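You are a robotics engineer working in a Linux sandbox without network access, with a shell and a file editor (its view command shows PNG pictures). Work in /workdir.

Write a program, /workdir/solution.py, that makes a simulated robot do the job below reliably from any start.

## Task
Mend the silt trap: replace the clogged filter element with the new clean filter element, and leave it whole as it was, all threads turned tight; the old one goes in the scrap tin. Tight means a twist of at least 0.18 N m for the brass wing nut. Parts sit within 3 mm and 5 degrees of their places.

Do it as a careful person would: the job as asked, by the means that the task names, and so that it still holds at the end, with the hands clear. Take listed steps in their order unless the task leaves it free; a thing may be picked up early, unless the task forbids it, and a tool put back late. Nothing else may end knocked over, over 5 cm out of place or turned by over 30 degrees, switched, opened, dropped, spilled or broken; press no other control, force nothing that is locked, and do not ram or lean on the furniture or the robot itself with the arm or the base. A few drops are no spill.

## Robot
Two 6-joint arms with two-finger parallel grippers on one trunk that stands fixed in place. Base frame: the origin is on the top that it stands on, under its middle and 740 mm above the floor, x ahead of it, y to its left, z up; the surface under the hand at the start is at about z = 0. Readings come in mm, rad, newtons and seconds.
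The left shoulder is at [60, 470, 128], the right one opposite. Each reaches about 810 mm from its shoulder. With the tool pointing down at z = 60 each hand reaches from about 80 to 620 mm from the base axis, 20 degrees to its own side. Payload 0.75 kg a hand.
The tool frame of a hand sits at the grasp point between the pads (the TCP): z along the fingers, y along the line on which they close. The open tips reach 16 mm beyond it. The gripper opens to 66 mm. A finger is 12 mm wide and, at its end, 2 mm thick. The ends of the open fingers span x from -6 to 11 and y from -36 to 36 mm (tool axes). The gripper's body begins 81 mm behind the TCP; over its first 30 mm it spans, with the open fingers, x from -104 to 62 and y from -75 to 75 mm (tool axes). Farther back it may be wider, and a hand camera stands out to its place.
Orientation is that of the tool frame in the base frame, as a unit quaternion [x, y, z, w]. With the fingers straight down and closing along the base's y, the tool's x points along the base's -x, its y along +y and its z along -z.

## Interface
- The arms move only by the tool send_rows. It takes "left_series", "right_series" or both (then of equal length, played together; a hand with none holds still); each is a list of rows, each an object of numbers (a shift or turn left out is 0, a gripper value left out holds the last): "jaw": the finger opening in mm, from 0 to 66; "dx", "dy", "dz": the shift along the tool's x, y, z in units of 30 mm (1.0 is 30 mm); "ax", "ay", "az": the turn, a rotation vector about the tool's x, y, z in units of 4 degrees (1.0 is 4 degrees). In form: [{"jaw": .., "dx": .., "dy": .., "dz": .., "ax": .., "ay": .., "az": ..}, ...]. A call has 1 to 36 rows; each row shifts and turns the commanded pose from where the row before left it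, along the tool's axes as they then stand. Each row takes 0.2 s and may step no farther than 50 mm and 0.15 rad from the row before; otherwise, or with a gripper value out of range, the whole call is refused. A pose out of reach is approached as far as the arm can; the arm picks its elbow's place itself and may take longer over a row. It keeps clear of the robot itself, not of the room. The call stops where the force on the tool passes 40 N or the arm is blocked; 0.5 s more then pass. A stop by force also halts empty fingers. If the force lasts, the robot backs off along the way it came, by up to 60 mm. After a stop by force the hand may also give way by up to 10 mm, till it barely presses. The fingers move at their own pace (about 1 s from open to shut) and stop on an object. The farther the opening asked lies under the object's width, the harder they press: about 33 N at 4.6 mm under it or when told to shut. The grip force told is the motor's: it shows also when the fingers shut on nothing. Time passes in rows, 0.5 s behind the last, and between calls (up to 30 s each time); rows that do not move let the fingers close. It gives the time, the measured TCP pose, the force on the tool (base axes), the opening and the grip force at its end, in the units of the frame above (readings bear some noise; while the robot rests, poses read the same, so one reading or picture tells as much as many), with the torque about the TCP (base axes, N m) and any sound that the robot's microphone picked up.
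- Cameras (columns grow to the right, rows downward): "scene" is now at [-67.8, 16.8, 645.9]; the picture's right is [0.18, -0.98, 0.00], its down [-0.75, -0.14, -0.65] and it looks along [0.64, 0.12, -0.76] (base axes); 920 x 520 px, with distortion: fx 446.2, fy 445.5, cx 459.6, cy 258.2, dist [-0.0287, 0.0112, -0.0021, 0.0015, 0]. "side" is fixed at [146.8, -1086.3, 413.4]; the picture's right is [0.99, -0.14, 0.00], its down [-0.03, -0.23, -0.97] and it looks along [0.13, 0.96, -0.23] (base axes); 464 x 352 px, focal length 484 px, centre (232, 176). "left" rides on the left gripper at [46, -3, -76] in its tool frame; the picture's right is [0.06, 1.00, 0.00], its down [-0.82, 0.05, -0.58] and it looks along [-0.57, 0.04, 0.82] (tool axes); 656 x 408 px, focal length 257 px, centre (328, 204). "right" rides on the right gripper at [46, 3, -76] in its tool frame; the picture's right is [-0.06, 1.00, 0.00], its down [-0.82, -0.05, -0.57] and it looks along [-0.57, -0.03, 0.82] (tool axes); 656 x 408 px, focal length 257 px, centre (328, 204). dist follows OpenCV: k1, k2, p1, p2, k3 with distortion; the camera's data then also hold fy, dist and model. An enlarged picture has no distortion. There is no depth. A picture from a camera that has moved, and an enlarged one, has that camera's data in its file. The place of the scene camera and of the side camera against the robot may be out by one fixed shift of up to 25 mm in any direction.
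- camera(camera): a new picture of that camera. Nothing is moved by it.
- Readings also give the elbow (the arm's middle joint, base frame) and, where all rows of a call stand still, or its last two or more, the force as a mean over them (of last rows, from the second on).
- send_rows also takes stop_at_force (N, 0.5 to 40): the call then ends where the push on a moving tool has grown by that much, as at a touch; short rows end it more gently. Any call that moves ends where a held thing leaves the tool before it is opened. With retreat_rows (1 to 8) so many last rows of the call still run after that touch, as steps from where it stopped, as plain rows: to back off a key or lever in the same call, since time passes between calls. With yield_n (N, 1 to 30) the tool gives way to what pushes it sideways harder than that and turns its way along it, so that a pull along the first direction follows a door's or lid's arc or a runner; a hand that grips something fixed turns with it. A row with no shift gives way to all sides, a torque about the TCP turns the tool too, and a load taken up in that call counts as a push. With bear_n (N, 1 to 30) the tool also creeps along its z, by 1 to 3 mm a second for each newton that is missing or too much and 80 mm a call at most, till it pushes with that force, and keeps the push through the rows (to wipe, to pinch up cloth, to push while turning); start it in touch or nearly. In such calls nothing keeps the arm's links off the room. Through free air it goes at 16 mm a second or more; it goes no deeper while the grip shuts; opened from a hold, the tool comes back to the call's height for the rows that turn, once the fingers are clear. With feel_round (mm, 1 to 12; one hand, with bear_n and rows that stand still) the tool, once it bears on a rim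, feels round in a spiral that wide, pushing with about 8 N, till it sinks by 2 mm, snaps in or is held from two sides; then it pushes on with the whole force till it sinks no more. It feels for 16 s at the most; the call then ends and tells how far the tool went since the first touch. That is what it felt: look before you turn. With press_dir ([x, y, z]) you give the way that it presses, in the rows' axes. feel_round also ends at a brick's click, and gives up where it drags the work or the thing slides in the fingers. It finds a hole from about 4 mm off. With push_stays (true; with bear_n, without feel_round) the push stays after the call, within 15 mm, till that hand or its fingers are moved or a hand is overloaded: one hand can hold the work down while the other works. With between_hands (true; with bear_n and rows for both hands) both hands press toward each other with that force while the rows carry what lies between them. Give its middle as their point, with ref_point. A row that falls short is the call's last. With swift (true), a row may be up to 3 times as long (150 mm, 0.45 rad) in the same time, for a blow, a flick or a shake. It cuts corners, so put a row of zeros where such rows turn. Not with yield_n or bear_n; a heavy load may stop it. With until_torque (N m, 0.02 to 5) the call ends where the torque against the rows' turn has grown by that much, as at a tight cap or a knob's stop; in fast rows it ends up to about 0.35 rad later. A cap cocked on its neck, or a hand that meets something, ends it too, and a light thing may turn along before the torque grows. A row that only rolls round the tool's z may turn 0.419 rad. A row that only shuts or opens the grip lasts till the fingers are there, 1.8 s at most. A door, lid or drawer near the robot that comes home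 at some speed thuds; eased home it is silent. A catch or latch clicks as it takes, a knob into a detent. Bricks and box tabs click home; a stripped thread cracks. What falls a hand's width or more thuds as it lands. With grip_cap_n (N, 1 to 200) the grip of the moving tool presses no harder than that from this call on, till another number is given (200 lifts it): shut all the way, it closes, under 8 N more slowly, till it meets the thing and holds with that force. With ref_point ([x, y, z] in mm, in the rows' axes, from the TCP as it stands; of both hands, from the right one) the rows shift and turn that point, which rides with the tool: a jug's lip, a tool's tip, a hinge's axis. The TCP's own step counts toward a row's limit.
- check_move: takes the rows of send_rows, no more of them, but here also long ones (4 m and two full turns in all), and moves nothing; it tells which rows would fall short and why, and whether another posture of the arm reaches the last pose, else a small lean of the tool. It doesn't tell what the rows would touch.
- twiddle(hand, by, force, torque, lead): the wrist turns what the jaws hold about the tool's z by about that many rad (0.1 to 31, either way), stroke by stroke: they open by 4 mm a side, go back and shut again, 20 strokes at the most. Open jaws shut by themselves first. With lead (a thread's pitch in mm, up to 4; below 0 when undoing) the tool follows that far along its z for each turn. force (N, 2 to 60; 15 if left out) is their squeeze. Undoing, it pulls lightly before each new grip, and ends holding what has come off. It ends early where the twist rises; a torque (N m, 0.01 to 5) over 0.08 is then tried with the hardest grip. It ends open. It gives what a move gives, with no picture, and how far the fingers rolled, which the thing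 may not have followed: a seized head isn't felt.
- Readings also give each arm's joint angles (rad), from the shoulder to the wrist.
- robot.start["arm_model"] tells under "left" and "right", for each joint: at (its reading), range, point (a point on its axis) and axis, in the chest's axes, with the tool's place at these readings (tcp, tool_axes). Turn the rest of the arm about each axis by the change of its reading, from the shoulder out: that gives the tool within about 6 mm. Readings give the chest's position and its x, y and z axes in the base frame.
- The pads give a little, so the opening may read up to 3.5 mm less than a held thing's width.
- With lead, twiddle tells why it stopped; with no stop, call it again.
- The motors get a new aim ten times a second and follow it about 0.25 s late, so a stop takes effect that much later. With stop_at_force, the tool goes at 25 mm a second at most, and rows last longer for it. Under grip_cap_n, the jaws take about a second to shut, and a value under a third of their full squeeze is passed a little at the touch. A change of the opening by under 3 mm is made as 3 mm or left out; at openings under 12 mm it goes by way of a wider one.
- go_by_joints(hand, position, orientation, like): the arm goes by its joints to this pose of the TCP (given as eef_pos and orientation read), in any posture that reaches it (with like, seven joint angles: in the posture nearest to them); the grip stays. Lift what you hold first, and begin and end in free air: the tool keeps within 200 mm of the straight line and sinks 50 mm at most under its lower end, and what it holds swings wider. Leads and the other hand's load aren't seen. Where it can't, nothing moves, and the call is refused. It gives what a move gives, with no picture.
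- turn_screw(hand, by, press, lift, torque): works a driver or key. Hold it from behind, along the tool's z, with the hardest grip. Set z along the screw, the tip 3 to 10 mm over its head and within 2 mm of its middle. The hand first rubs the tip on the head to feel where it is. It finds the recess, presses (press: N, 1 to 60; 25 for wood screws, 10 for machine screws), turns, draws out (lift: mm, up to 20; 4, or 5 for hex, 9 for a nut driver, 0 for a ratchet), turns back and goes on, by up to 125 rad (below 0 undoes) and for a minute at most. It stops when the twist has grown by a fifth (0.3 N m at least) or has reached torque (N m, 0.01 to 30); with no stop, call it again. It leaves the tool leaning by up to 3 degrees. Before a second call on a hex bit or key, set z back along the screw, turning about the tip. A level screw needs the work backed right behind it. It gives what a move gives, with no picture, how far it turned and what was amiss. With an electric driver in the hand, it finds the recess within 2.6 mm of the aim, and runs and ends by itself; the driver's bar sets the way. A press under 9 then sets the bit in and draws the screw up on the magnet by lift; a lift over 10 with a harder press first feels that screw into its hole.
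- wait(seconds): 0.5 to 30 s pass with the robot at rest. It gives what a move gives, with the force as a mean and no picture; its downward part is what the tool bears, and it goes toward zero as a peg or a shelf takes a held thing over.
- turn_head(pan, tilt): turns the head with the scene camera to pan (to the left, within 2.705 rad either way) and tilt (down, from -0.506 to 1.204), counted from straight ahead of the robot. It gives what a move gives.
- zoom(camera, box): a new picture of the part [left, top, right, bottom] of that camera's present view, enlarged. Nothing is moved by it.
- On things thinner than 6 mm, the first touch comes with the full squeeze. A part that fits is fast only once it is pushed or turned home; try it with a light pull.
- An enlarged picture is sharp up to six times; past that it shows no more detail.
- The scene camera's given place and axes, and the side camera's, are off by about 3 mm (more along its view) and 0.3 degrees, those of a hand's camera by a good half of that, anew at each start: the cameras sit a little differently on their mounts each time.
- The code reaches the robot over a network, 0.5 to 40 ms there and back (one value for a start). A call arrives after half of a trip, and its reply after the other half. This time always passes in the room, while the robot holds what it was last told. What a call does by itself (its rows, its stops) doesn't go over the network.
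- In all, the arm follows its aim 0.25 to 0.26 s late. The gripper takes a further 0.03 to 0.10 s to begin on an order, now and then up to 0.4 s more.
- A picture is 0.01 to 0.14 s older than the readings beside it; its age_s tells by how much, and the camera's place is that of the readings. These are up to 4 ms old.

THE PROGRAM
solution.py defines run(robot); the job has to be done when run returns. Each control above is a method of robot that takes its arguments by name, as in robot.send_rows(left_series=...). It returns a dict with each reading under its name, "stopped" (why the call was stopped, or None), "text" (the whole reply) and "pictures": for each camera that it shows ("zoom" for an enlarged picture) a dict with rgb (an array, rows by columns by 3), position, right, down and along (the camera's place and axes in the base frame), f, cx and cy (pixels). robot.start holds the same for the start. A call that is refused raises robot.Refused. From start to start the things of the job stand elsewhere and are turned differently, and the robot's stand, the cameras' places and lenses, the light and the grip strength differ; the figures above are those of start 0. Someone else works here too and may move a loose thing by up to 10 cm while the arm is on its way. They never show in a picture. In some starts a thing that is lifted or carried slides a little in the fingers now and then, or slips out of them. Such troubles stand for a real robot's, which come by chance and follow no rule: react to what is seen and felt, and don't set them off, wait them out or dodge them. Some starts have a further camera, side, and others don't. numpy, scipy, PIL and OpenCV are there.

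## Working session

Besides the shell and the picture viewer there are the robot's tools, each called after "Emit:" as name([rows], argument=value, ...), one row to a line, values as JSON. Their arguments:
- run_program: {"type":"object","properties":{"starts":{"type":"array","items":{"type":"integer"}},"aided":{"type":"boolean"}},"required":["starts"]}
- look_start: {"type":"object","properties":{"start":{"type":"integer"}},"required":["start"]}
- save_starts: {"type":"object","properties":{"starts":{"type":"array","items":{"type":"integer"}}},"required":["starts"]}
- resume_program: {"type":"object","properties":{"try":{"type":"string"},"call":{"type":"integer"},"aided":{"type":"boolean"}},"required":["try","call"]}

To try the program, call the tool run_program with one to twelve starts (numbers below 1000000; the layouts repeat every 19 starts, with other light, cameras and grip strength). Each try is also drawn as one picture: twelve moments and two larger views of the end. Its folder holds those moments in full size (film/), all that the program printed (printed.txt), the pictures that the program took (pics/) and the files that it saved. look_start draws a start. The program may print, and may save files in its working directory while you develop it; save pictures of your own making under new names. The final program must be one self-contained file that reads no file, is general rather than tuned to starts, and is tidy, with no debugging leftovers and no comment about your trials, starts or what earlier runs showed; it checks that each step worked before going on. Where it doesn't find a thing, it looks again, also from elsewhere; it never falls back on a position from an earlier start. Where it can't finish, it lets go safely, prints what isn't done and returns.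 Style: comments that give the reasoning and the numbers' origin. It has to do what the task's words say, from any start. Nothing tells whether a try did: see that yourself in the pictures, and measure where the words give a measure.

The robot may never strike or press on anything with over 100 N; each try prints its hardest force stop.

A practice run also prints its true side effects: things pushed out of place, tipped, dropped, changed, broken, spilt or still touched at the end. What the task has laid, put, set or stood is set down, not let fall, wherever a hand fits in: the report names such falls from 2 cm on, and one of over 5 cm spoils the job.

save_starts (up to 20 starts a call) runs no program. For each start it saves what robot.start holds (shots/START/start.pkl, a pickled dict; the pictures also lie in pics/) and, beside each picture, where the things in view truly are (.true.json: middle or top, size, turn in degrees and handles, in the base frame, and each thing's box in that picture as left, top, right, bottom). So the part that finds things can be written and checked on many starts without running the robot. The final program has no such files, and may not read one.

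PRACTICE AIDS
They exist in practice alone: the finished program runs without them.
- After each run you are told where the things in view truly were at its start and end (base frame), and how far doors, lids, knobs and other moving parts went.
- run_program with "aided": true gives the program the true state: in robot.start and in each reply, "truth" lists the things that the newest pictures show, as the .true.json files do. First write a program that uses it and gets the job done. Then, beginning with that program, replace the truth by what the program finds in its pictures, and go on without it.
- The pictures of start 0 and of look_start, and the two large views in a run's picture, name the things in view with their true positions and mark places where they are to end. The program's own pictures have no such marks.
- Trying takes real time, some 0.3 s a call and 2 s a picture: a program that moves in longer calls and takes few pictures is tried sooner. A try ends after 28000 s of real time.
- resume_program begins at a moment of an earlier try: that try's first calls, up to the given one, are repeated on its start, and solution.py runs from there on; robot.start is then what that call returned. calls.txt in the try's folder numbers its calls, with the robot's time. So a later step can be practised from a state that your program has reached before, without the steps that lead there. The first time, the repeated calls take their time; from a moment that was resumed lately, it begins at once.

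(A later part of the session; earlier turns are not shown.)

View /workdir/pics/m0.png

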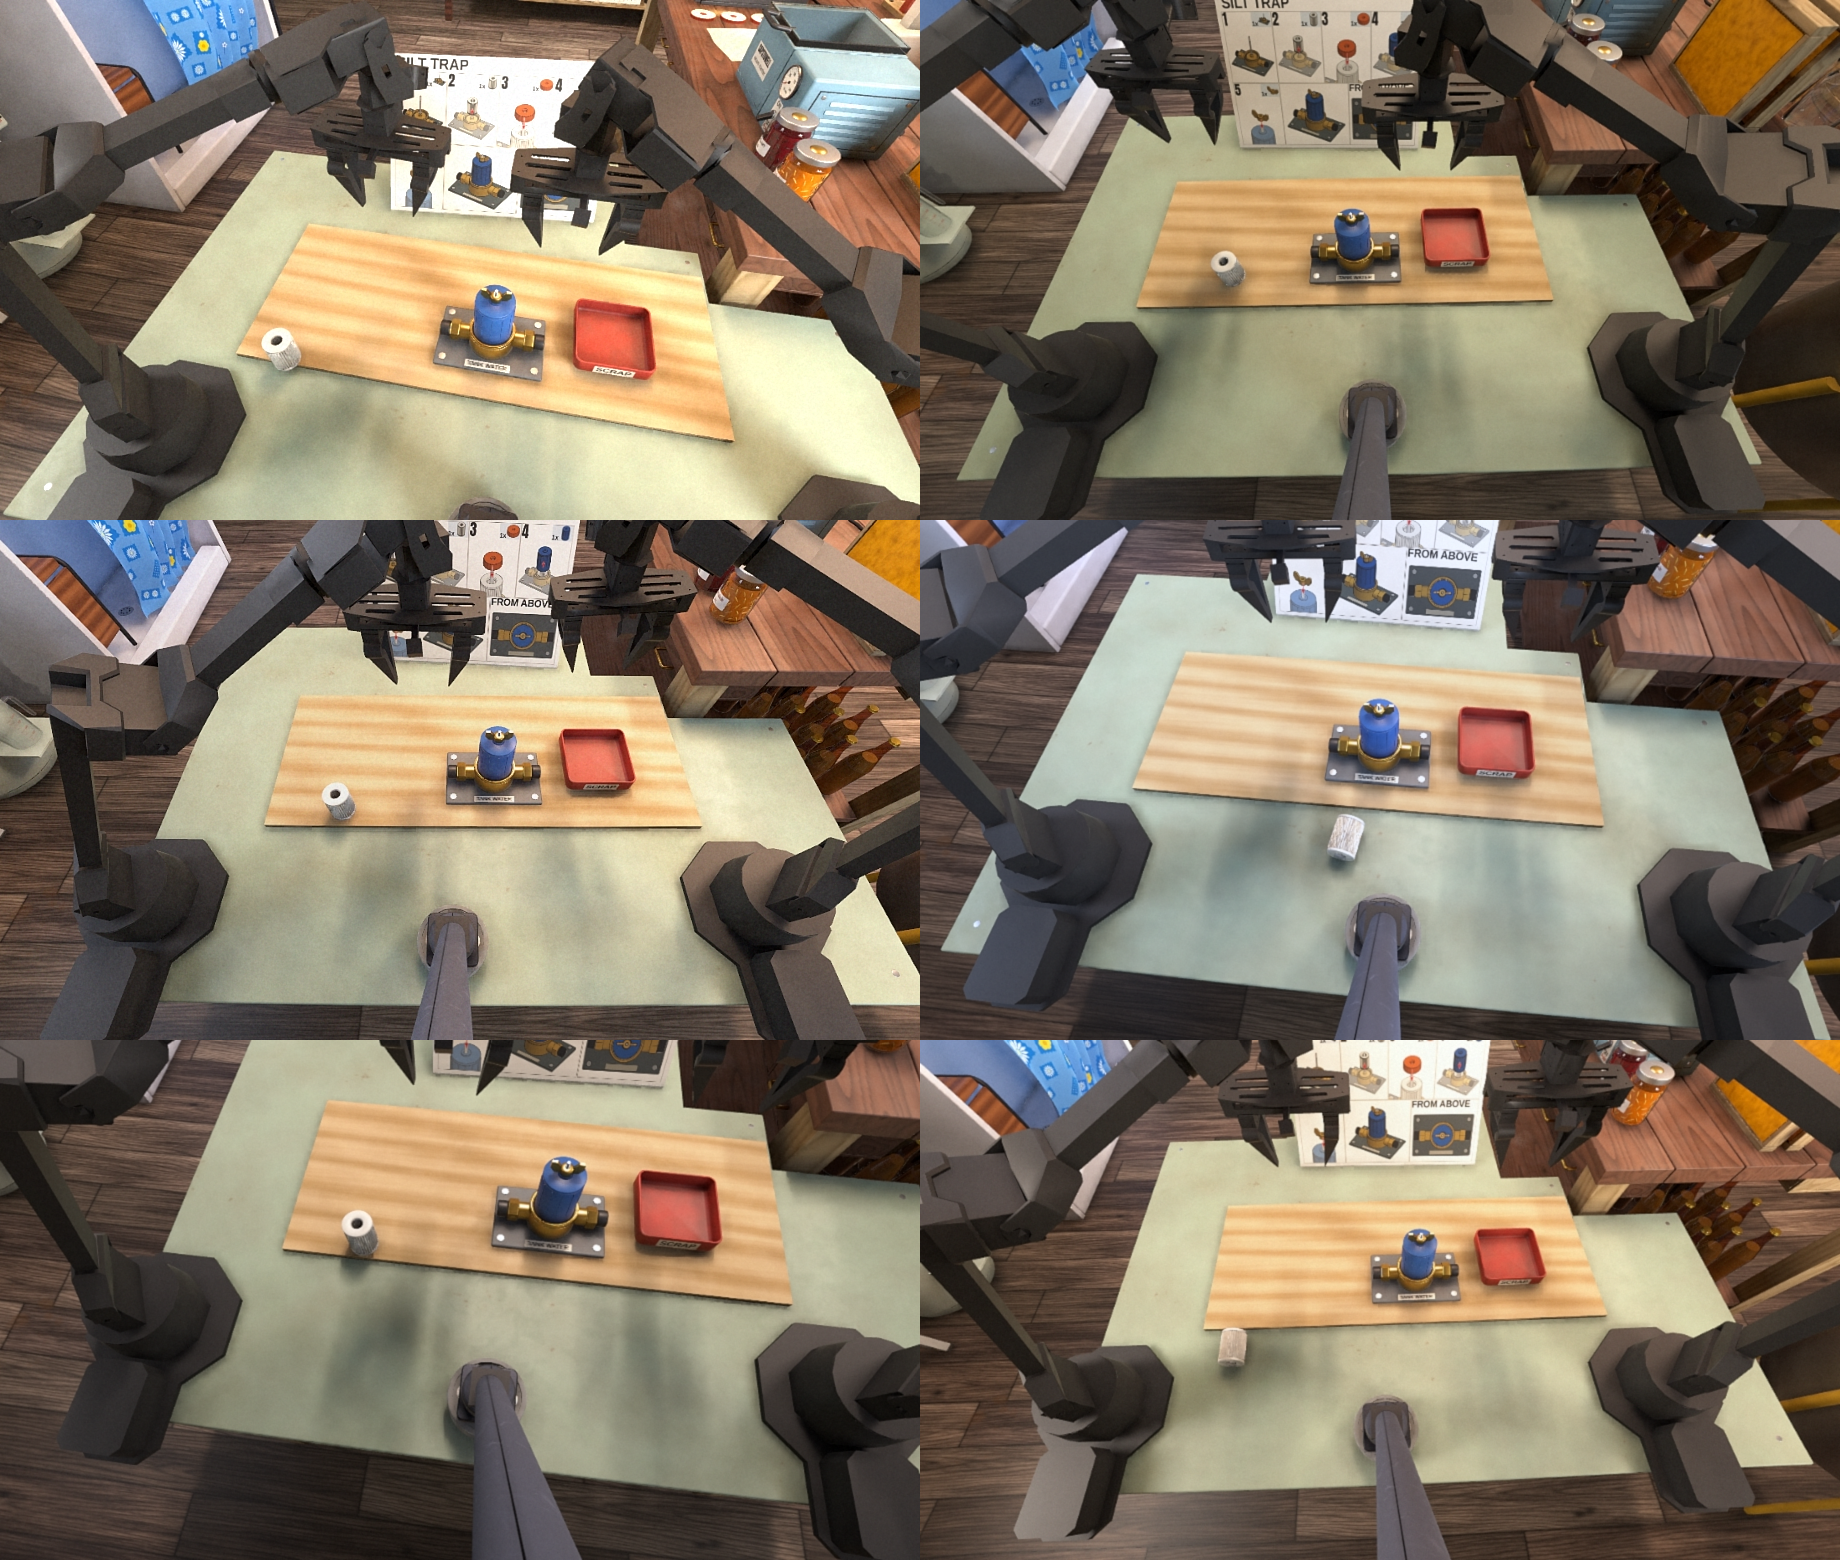

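View /workdir/pics/m1.png

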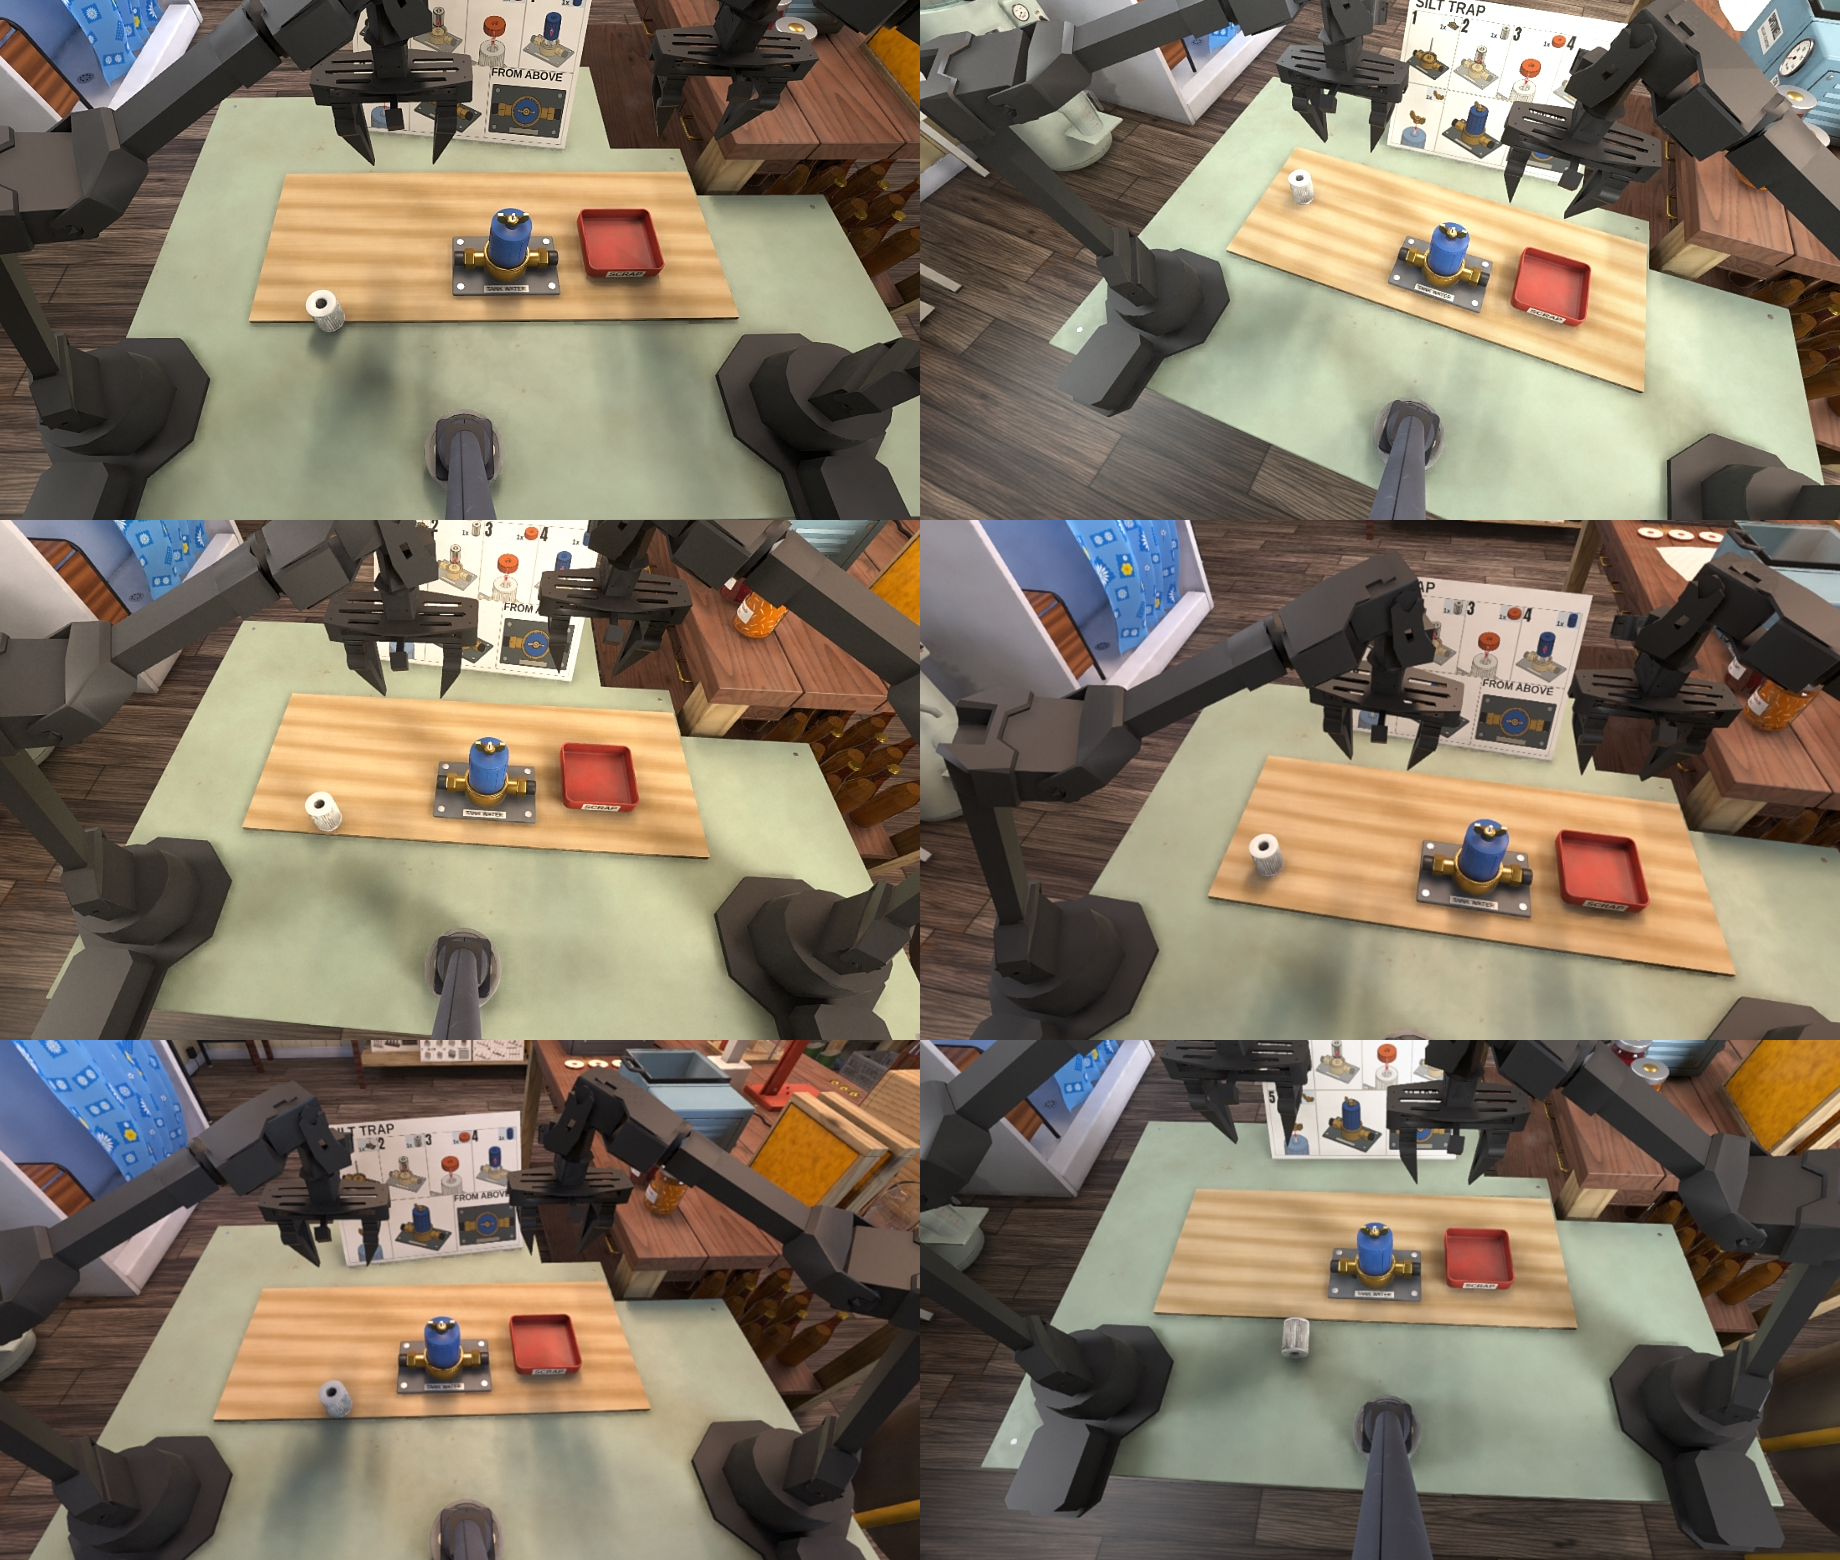

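View /workdir/pics/m2.png

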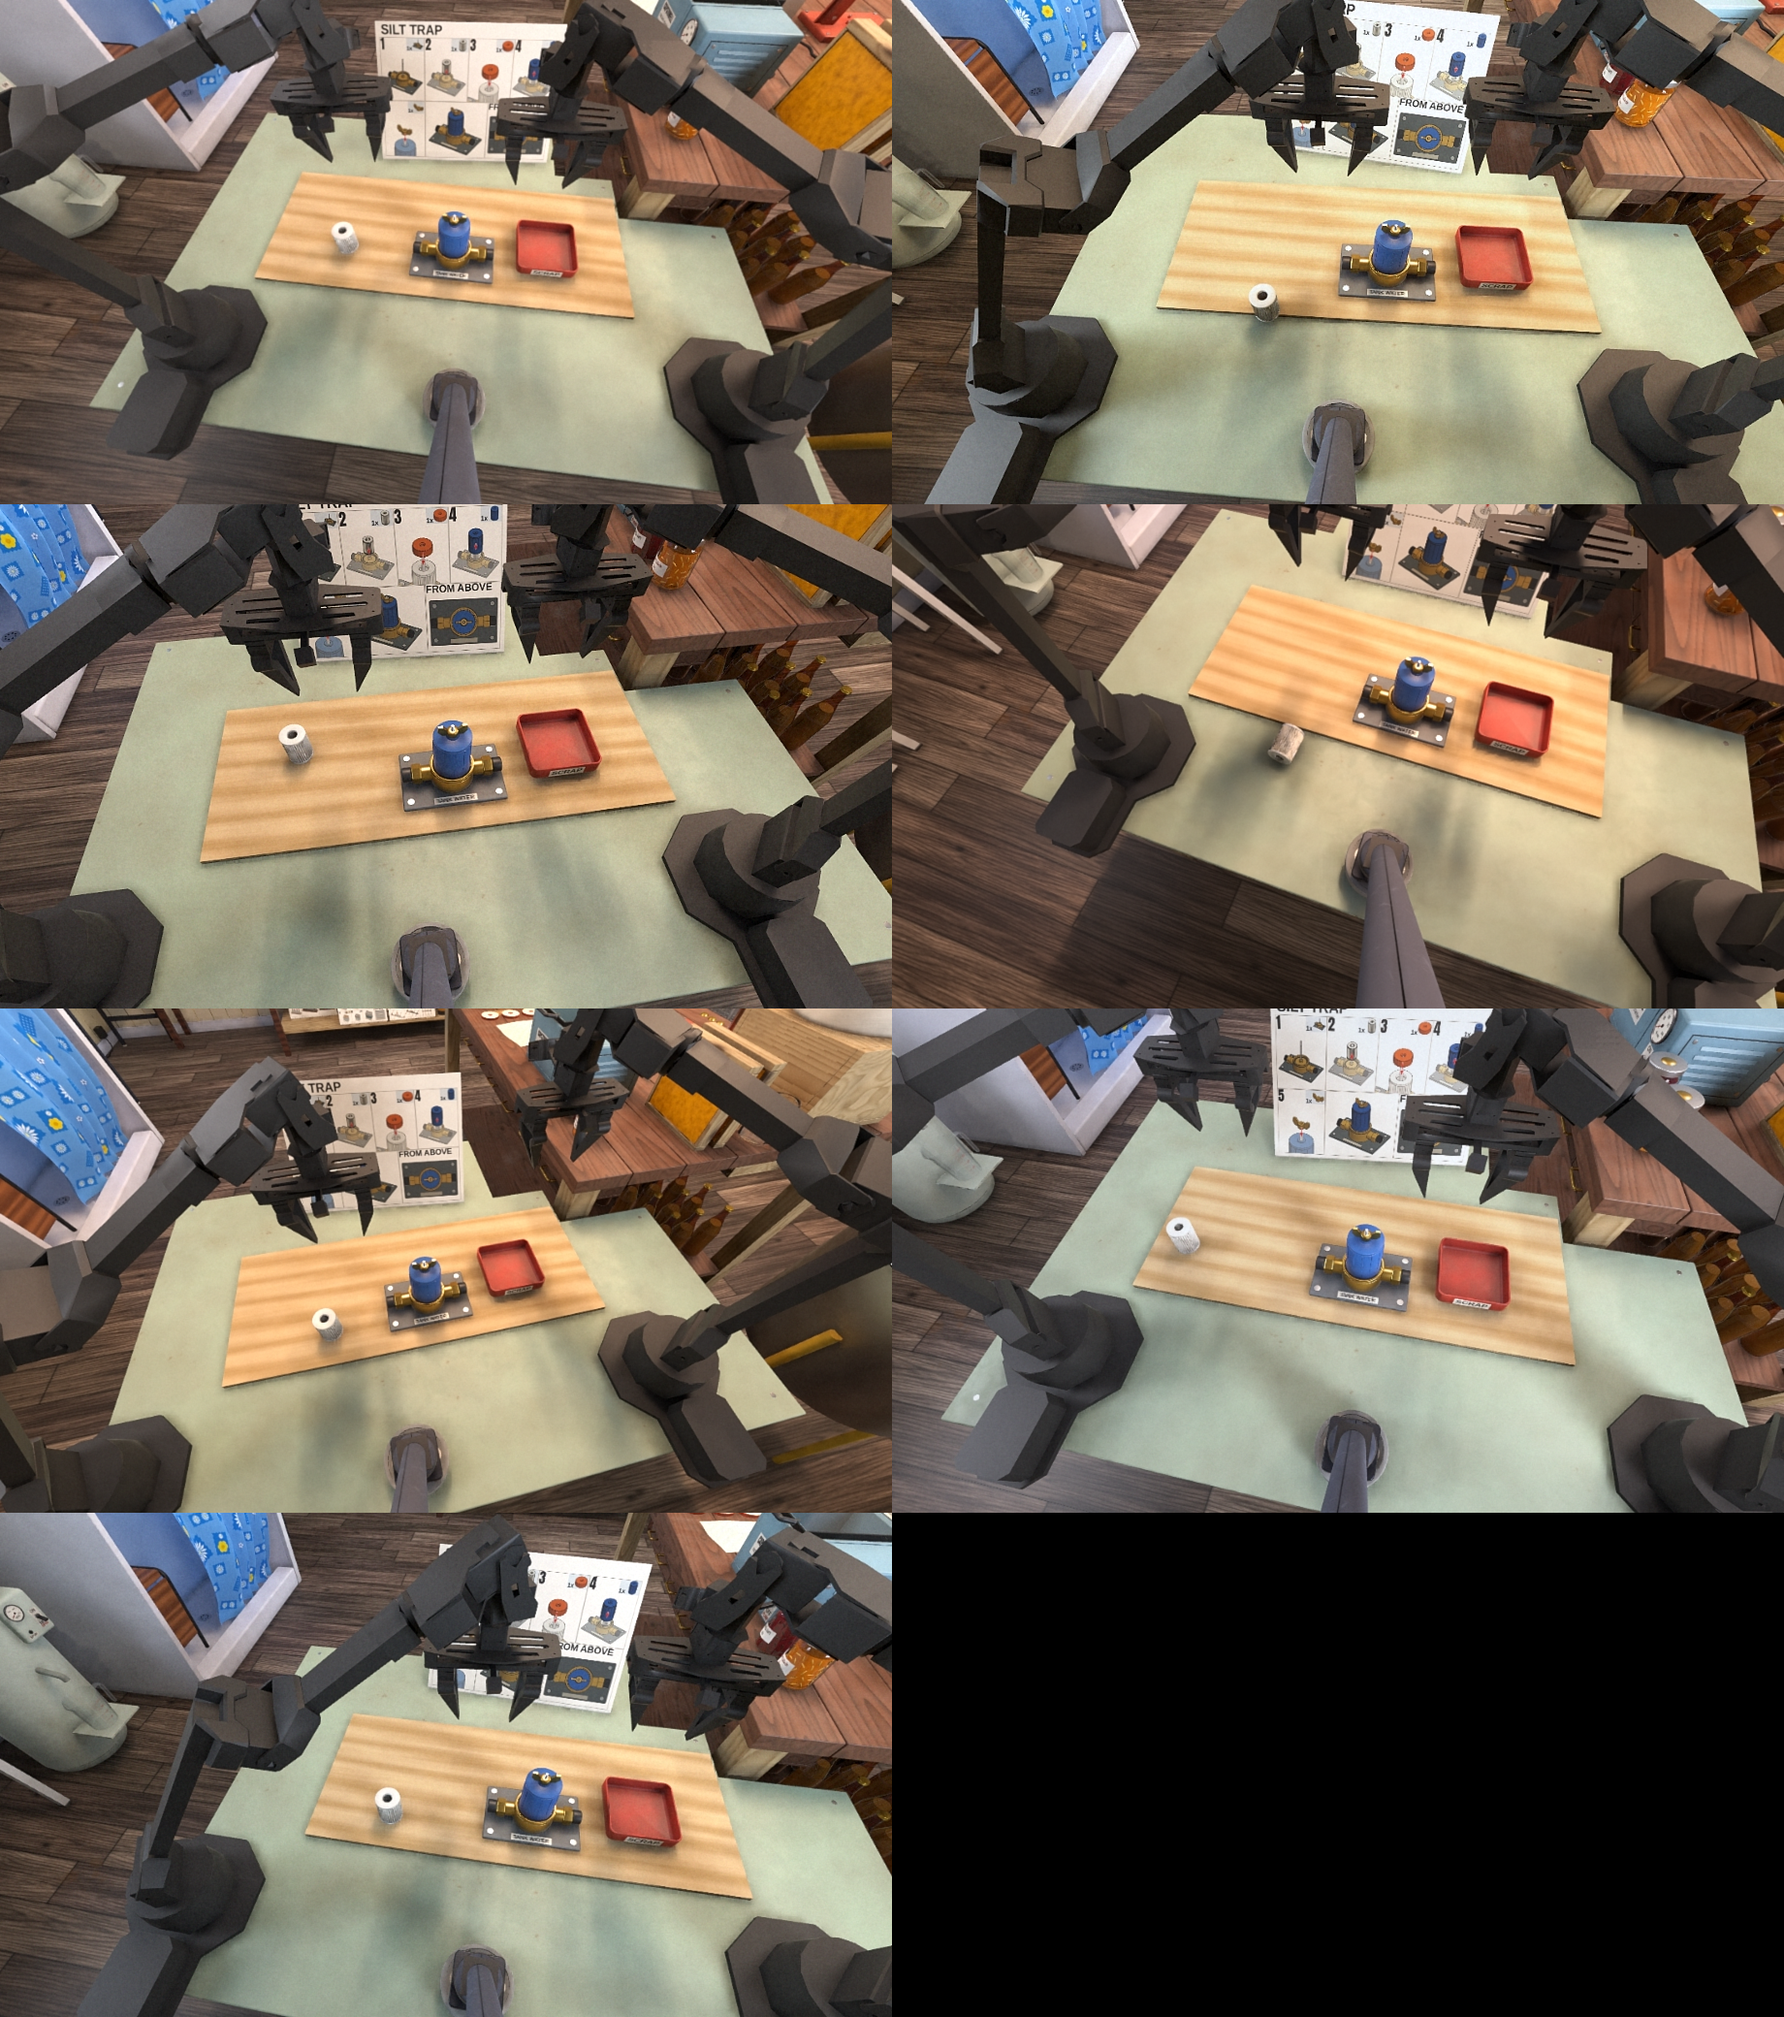

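```bash
cd /workdir; for s in 3 5 11 15; do python3 -c "
import json
for t in json.load(open('shots/$s/pics/000_scene.true.json'))['things']:
    if 'clean' in t['name']: print(t)
"; done; python3 -c "
import cv2, scipy, numpy, PIL; print(cv2.__version__, scipy.__version__, numpy.__version__, PIL.__version__)"; python3 -c "import matplotlib" ; python3 -c "import mujoco"; which gcc g++
```

```text
{'name': 'clean filter element', 'centre': [132.0, 67.0, 22.0], 'size': [43.0, 43.0, 58.0], 'yaw': 80.0, 'tilt': 90, 'foot_top_z': [0.0, 43.0], 'box': [406, 294, 445, 341]}
{'name': 'clean filter element', 'centre': [148.0, 264.0, 21.0], 'size': [43.0, 43.0, 58.0], 'yaw': 92.0, 'tilt': 90, 'foot_top_z': [-6.0, 47.0], 'box': [298, 288, 328, 327]}
{'name': 'clean filter element', 'centre': [146.0, 159.0, 22.0], 'size': [43.0, 43.0, 58.0], 'yaw': -85.0, 'tilt': 90, 'foot_top_z': [-9.0, 52.0], 'box': [362, 277, 389, 318]}
{'name': 'clean filter element', 'centre': [146.0, 208.0, 22.0], 'size': [43.0, 43.0, 58.0], 'yaw': 86.0, 'tilt': 90, 'foot_top_z': [-1.0, 44.0], 'box': [387, 225, 425, 268]}
4.12.0 1.16.1 2.3.5 12.3.0Traceback (most recent call last):
  File "<string>", line 1, in <module>
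    import matplotlib
ModuleNotFoundError: No module named 'matplotlib'
which: no gcc in (/usr/local/sbin:/usr/local/bin:/usr/sbin:/usr/bin:/sbin:/bin)
which: no g++ in (/usr/local/sbin:/usr/local/bin:/usr/sbin:/usr/bin:/sbin:/bin)
```

```bash
cd /workdir; cat > solution.py <<'E'
import numpy as np, cv2, json
from scipy.spatial.transform import Rotation as Rot
def show(r):
    print(r['text']); print('   keys', [k for k in r if k not in ('text',)], list(r.get('pictures',{})))
def run(robot):
    print(robot.start.get('truth'))
    print([a for a in dir(robot)])
    r=robot.send_rows(left_series=[{'dy':1.0}]*6, right_series=[{'dy':-1.0}]*6); show(r)
    r=robot.send_rows(left_series=[{}]*3, right_series=[{}]*3); show(r)
    r=robot.turn_head(pan=0.1,tilt=0.62); show(r)
    r=robot.camera(camera='scene'); show(r)
    p=r['pictures']['scene']
    def px(P,p):
        d=np.array(P)-p['position']; z=d@p['along']
        return p['cx']+p['f']*(d@p['right'])/z, p['cy']+p['f']*(d@p['down'])/z
    u,v=px([680,80,133],p)
    r=robot.zoom(camera='scene',box=[u-130,v-90,u+130,v+90]); show(r)
    print({k:v for k,v in r['pictures']['zoom'].items() if k!='rgb'}, r['pictures']['zoom']['rgb'].shape)
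    for du,dv in ((-55,-40),(55,-40),(-55,40),(55,40)):
        r=robot.zoom(camera='scene',box=[u+du-65,v+dv-45,u+du+65,v+dv+45])
    u,v=px([285,30,80],p)
    r=robot.zoom(camera='scene',box=[u-75,v-55,u+75,v+55]); show(r)
    print({k:v for k,v in r['pictures']['zoom'].items() if k!='rgb'}, r['pictures']['zoom']['rgb'].shape)
    u,v=px([197,343,38],p)
    r=robot.zoom(camera='scene',box=[u-45,v-35,u+45,v+35]); show(r)
    p=robot.start['pictures']['side']
    u,v=px([285,30,80],p)
    r=robot.zoom(camera='side',box=[u-50,v-40,u+50,v+40]); show(r)
E
```

```text
(no output)
```

Emit:
run_program(starts=[0], aided=true)

```text
start 0: the program crashed; ended at 4 s after 11 calls; force stops 0; side effects: none; picture: runs/002_start0/film.png
truly, at the start (base frame, mm): clean filter element middle [197.0, 343.0, 38.0], turned -175.0 degrees; silt trap bowl middle [285.0, 30.0, 90.0], turned -90.0 degrees; brass wing nut middle [285.0, 30.0, 141.0], turned -90.0 degrees; scrap tin top [320.0, -160.0, 13.0], turned -90.0 degrees; silt trap head middle [285.0, 30.0, 80.0], turned -90.0 degrees; scrap tin middle [320.0, -160.0, 24.0], turned -90.0 degrees; silt trap board middle [340.0, 50.0, 5.0], turned -90.0 degrees; silt trap leaflet middle [680.0, 80.0, 133.0], turned -85.0 degrees
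truly, at the end (base frame, mm): clean filter element middle [197.0, 343.0, 38.0], turned -175.0 degrees; silt trap bowl middle [285.0, 30.0, 90.0], turned -90.0 degrees; brass wing nut middle [285.0, 30.0, 141.0], turned -90.0 degrees; scrap tin top [320.0, -160.0, 13.0], turned -90.0 degrees; scrap tin middle [320.0, -160.0, 24.0], turned -90.0 degrees; silt trap head middle [285.0, 30.0, 80.0], turned -90.0 degrees; silt trap board middle [340.0, 50.0, 5.0], turned -90.0 degrees; jar of marmalade middle [610.0, -450.0, 170.0], turned 170.0 degrees
02, -0.01]
left_ft_force: [7.7, -4.5, 6.2]
left_torque: [0.19, 0.29, 0.03]
left_grip_width: 65.9
left_grasp_force: 0.1
left_joint angles: [0.431, -0.253, 0.0, 1.691, 0.003, 1.726, 0.431]
left_elbow: [43.9, 477.0, 433.0]
right_eef_pos: [286.2, -231.3, 272.7]
right_orientation: [0.0, 1.0, -0.007, -0.008]
right_ft_force: [6.0, 7.5, 5.4]
right_torque: [-0.1, 0.14, 0.0]
right_grip_width: 65.9
right_grasp_force: 0.1
right_joint angles: [0.812, -0.079, 0.0, 1.513, 0.002, 1.728, 0.81]
right_elbow: [85.0, -443.8, 432.2]
chest position: [0.1, -0.0, 127.9]
chest axes: [[1.0, 0.0, 0.0], [0.0, 1.0, 0.0], [0.0, 0.0, 1.0]]
head pan, tilt: [0.101, 0.621]
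   keys ['stopped', 'time_s', 'left_eef_pos', 'left_orientation', 'left_ft_force', 'left_torque', 'left_grip_width', 'left_grasp_force', 'left_joint angles', 'left_elbow', 'right_eef_pos', 'right_orientation', 'right_ft_force', 'right_torque', 'right_grip_width', 'right_grasp_force', 'right_joint angles', 'right_elbow', 'chest position', 'chest axes', 'head pan, tilt', 'truth', 'pictures'] []
taken
   keys ['stopped', 'taken', 'truth', 'pictures'] ['scene']
2.86 times; it has an f, cx and cy of its own
   keys ['stopped', '2.86 times; it has an f, cx and cy of its own', 'truth', 'pictures'] ['zoom']
{'position': array([-52.6,  11. , 670.4]), 'right': array([ 0.1013, -0.9949,  0.    ]), 'down': array([-0.5796, -0.059 , -0.8127]), 'along': array([ 0.8086,  0.0823, -0.5826]), 'f': 1275.2, 'cx': 452.7, 'cy': 246.9, 'age_s': 0.027} (518, 920, 3)
4.58 times; it has an f, cx and cy of its own
   keys ['stopped', '4.58 times; it has an f, cx and cy of its own', 'truth', 'pictures'] ['zoom']
{'position': array([-52.6,  11. , 670.4]), 'right': array([ 0.1012, -0.9949,  0.    ]), 'down': array([-0.5796, -0.059 , -0.8128]), 'along': array([ 0.8086,  0.0823, -0.5826]), 'f': 2045.3, 'cx': 410.2, 'cy': -688.7, 'age_s': 0.027} (518, 920, 3)
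Traceback (most recent call last):
  File "solution.py", line 25, in run
    r=robot.zoom(camera='scene',box=[u-45,v-35,u+45,v+35]); show(r)
Refused: 554.3070998001292 is not a number from 0 to 520
```

```bash
cd /workdir; ls -R runs; cat runs/002_start0/calls.txt; head -60 runs/002_start0/printed.txt
```

```text
runs:
002_start0

runs/002_start0:
calls.txt
film
film.png
pics
printed.txt
solution.py

runs/002_start0/film:
00_0s.png
01_0s.png
02_0s.png
03_4s.png
04_4s.png
05_4s.png
06_4s.png
07_4s.png
08_4s.png
09_4s.png
10_4s.png
11_4s.png

runs/002_start0/pics:
000_left.json
000_left.png
000_right.json
000_right.png
000_scene.json
000_scene.png
000_side.json
000_side.png
004_scene.json
004_scene.png
005_zoom.json
005_zoom.png
006_zoom.json
006_zoom.png
007_zoom.json
007_zoom.png
008_zoom.json
008_zoom.png
009_zoom.json
009_zoom.png
010_zoom.json
010_zoom.png
1 1.8 s send_rows
2 2.9 s send_rows
3 4.0 s turn_head
4 4.0 s camera
5 4.1 s zoom
6 4.1 s zoom
7 4.1 s zoom
8 4.1 s zoom
9 4.1 s zoom
10 4.2 s zoom
[{'name': 'clean filter element', 'centre': [197.0, 343.0, 38.0], 'size': [43.0, 43.0, 58.0], 'yaw': -175.0, 'tilt': 0, 'foot_top_z': [9.0, 67.0]}, {'name': 'silt trap bowl', 'centre': [285.0, 30.0, 90.0], 'size': [58.0, 58.0, 82.0], 'yaw': -90.0, 'tilt': 0, 'foot_top_z': [49.0, 131.0]}, {'name': 'brass wing nut', 'centre': [285.0, 30.0, 141.0], 'size': [44.0, 17.0, 20.0], 'yaw': -90.0, 'tilt': 0, 'foot_top_z': [131.0, 151.0]}, {'name': 'scrap tin', 'top': [320.0, -160.0, 13.0], 'size': [114.0, 114.0], 'yaw': -90.0}, {'name': 'silt trap head', 'centre': [285.0, 30.0, 80.0], 'size': [170.0, 110.0, 142.0], 'yaw': -90.0, 'tilt': 0, 'foot_top_z': [9.0, 151.0]}, {'name': 'scrap tin', 'centre': [320.0, -160.0, 24.0], 'size': [120.0, 120.0, 30.0], 'yaw': -90.0, 'tilt': 0, 'foot_top_z':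 [9.0, 39.0]}, {'name': 'silt trap board', 'centre': [340.0, 50.0, 5.0], 'size': [760.0, 300.0, 9.0], 'yaw': -90.0, 'tilt': 0, 'foot_top_z': [0.0, 9.0]}, {'name': 'silt trap leaflet', 'centre': [680.0, 80.0, 133.0], 'size': [420.0, 193.0, 265.0], 'yaw': -85.0, 'tilt': 0, 'foot_top_z': [0.0, 265.0]}]
['Refused', '__class__', '__delattr__', '__dict__', '__dir__', '__doc__', '__eq__', '__firstlineno__', '__format__', '__ge__', '__getattr__', '__getattribute__', '__getstate__', '__gt__', '__hash__', '__init__', '__init_subclass__', '__le__', '__lt__', '__module__', '__ne__', '__new__', '__reduce__', '__reduce_ex__', '__repr__', '__setattr__', '__sizeof__', '__static_attributes__', '__str__', '__subclasshook__', '__weakref__', '_answer', '_n', 'start']
time_s: 1.8
left_eef_pos: [310.6, 352.6, 274.1]
left_orientation: [0.001, 1.0, 0.002, -0.009]
left_ft_force: [7.3, -4.5, 6.3]
left_torque: [0.19, 0.26, 0.01]
left_grip_width: 65.9
left_grasp_force: 0.1
left_joint angles: [0.436, -0.25, 0.0, 1.684, 0.003, 1.726, 0.433]
left_elbow: [45.0, 477.2, 433.0]
right_eef_pos: [286.0, -229.6, 273.4]
right_orientation: [-0.001, 1.0, -0.007, -0.008]
right_ft_force: [7.0, 7.8, 5.5]
right_torque: [-0.11, 0.16, 0.02]
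right_grip_width: 65.9
right_grasp_force: 0.1
right_joint angles: [0.815, -0.075, 0.0, 1.508, 0.002, 1.73, 0.813]
right_elbow: [85.0, -443.2, 431.9]
left joints allow a turn about the tool's z of: [3.491, -2.618]
right joints allow a turn about the tool's z of: [2.094, -3.84]
chest position: [0.1, -0.0, 127.9]
chest axes: [[1.0, 0.0, 0.0], [0.0, 1.0, 0.0], [0.0, 0.0, 1.0]]
head pan, tilt: [0.18, 0.862]
   keys ['stopped', 'time_s', 'left_eef_pos', 'left_orientation', 'left_ft_force', 'left_torque', 'left_grip_width', 'left_grasp_force', 'left_joint angles', 'left_elbow', 'right_eef_pos', 'right_orientation', 'right_ft_force', 'right_torque', 'right_grip_width', 'right_grasp_force', 'right_joint angles', 'right_elbow', "left joints allow a turn about the tool's z of", "right joints allow a turn about the tool's z of", 'chest position', 'chest axes', 'head pan, tilt', 'truth', 'pictures'] []
time_s: 2.9
left_eef_pos: [310.5, 354.2, 273.8]
left_orientation: [0.0, 1.0, 0.002, -0.01]
left_ft_force: [7.9, -4.2, 6.4]
left_mean force: [8.25, -5.32, 6.67]
left_torque: [0.22, 0.24, 0.06]
left_grip_width: 65.9
left_grasp_force: 0.2
left_joint angles: [0.431, -0.253, 0.0, 1.689, 0.003, 1.726, 0.431]
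left_elbow: [43.9, 477.0, 433.0]
right_eef_pos: [286.3, -231.1, 272.7]
right_orientation: [0.0, 1.0, -0.007, -0.008]
right_ft_force: [6.4, 7.7, 5.6]
right_mean force: [6.94, 8.47, 5.38]
right_torque: [-0.14, 0.13, -0.02]
right_grip_width: 65.9
right_grasp_force: 0.0
right_joint angles: [0.812, -0.079, 0.0, 1.513, 0.002, 1.73, 0.81]
right_elbow: [85.0, -443.8, 432.2]
left joints allow a turn about the tool's z of: [3.491, -2.618]
right joints allow a turn about the tool's z of: [2.094, -3.84]
chest position: [0.1, -0.0, 127.9]
chest axes: [[1.0, 0.0, 0.0], [0.0, 1.0, 0.0], [0.0, 0.0, 1.0]]
head pan, tilt: [0.18, 0.862]
   keys ['stopped', 'time_s', 'left_eef_pos', 'left_orientation', 'left_ft_force', 'left_mean force', 'left_torque', 'left_grip_width', 'left_grasp_force', 'left_joint angles', 'left_elbow', 'right_eef_pos', 'right_orientation', 'right_ft_force', 'right_mean force', 'right_torque', 'right_grip_width', 'right_grasp_force', 'right_joint angles', 'right_elbow', "left joints allow a turn about the tool's z of", "right joints allow a turn about the tool's z of", 'chest position', 'chest axes', 'head pan, tilt', 'truth', 'pictures'] []
time_s: 4.0
left_eef_pos: [310.4, 354.3, 273.6]
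left_orientation: [0.0, 1.0, 0.002, -0.01]
left_ft_force: [7.7, -4.5, 6.2]
left_torque: [0.19, 0.29, 0.03]
left_grip_width: 65.9
left_grasp_force: 0.1
left_joint angles: [0.431, -0.253, 0.0, 1.691, 0.003, 1.726, 0.431]
left_elbow: [43.9, 477.0, 433.0]
right_eef_pos: [286.2, -231.3, 272.7]
```

View /workdir/runs/002_start0/pics/005_zoom.png

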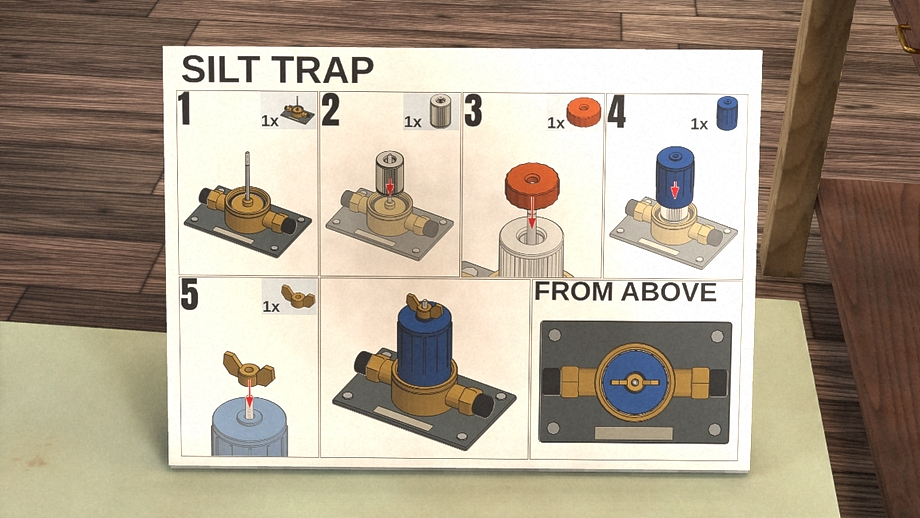

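View /workdir/runs/002_start0/pics/010_zoom.png

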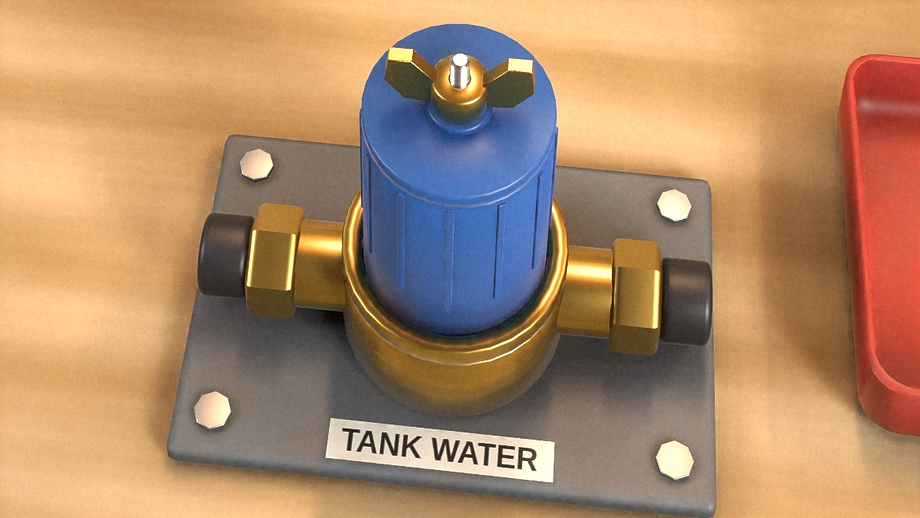

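```bash
cd /workdir; cat > mont.py <<'E'
import sys
from PIL import Image, ImageDraw
def mont(files,out,cols=2,scale=1.0,crop=None,label=True):
    ims=[Image.open(f).convert('RGB') for f in files]
    if crop: ims=[i.crop(crop) for i in ims]
    ims=[i.resize((int(i.width*scale),int(i.height*scale)),Image.LANCZOS) for i in ims]
    w=max(i.width for i in ims);h=max(i.height for i in ims)
    W=Image.new('RGB',(w*cols,h*((len(ims)+cols-1)//cols)))
    d=ImageDraw.Draw(W)
    for k,i in enumerate(ims):
        W.paste(i,((k%cols)*w,(k//cols)*h))
        if label: d.text(((k%cols)*w+3,(k//cols)*h+3),'/'.join(str(files[k]).split('/')[-3::2]),fill=(255,255,0))
    W.save(out)
if __name__=='__main__':
    mont(sys.argv[4:],sys.argv[1],int(sys.argv[2]),float(sys.argv[3]))
E
python3 mont.py pics/a.png 2 1 runs/002_start0/pics/00[6-9]_zoom.png
```

```text
(no output)
```

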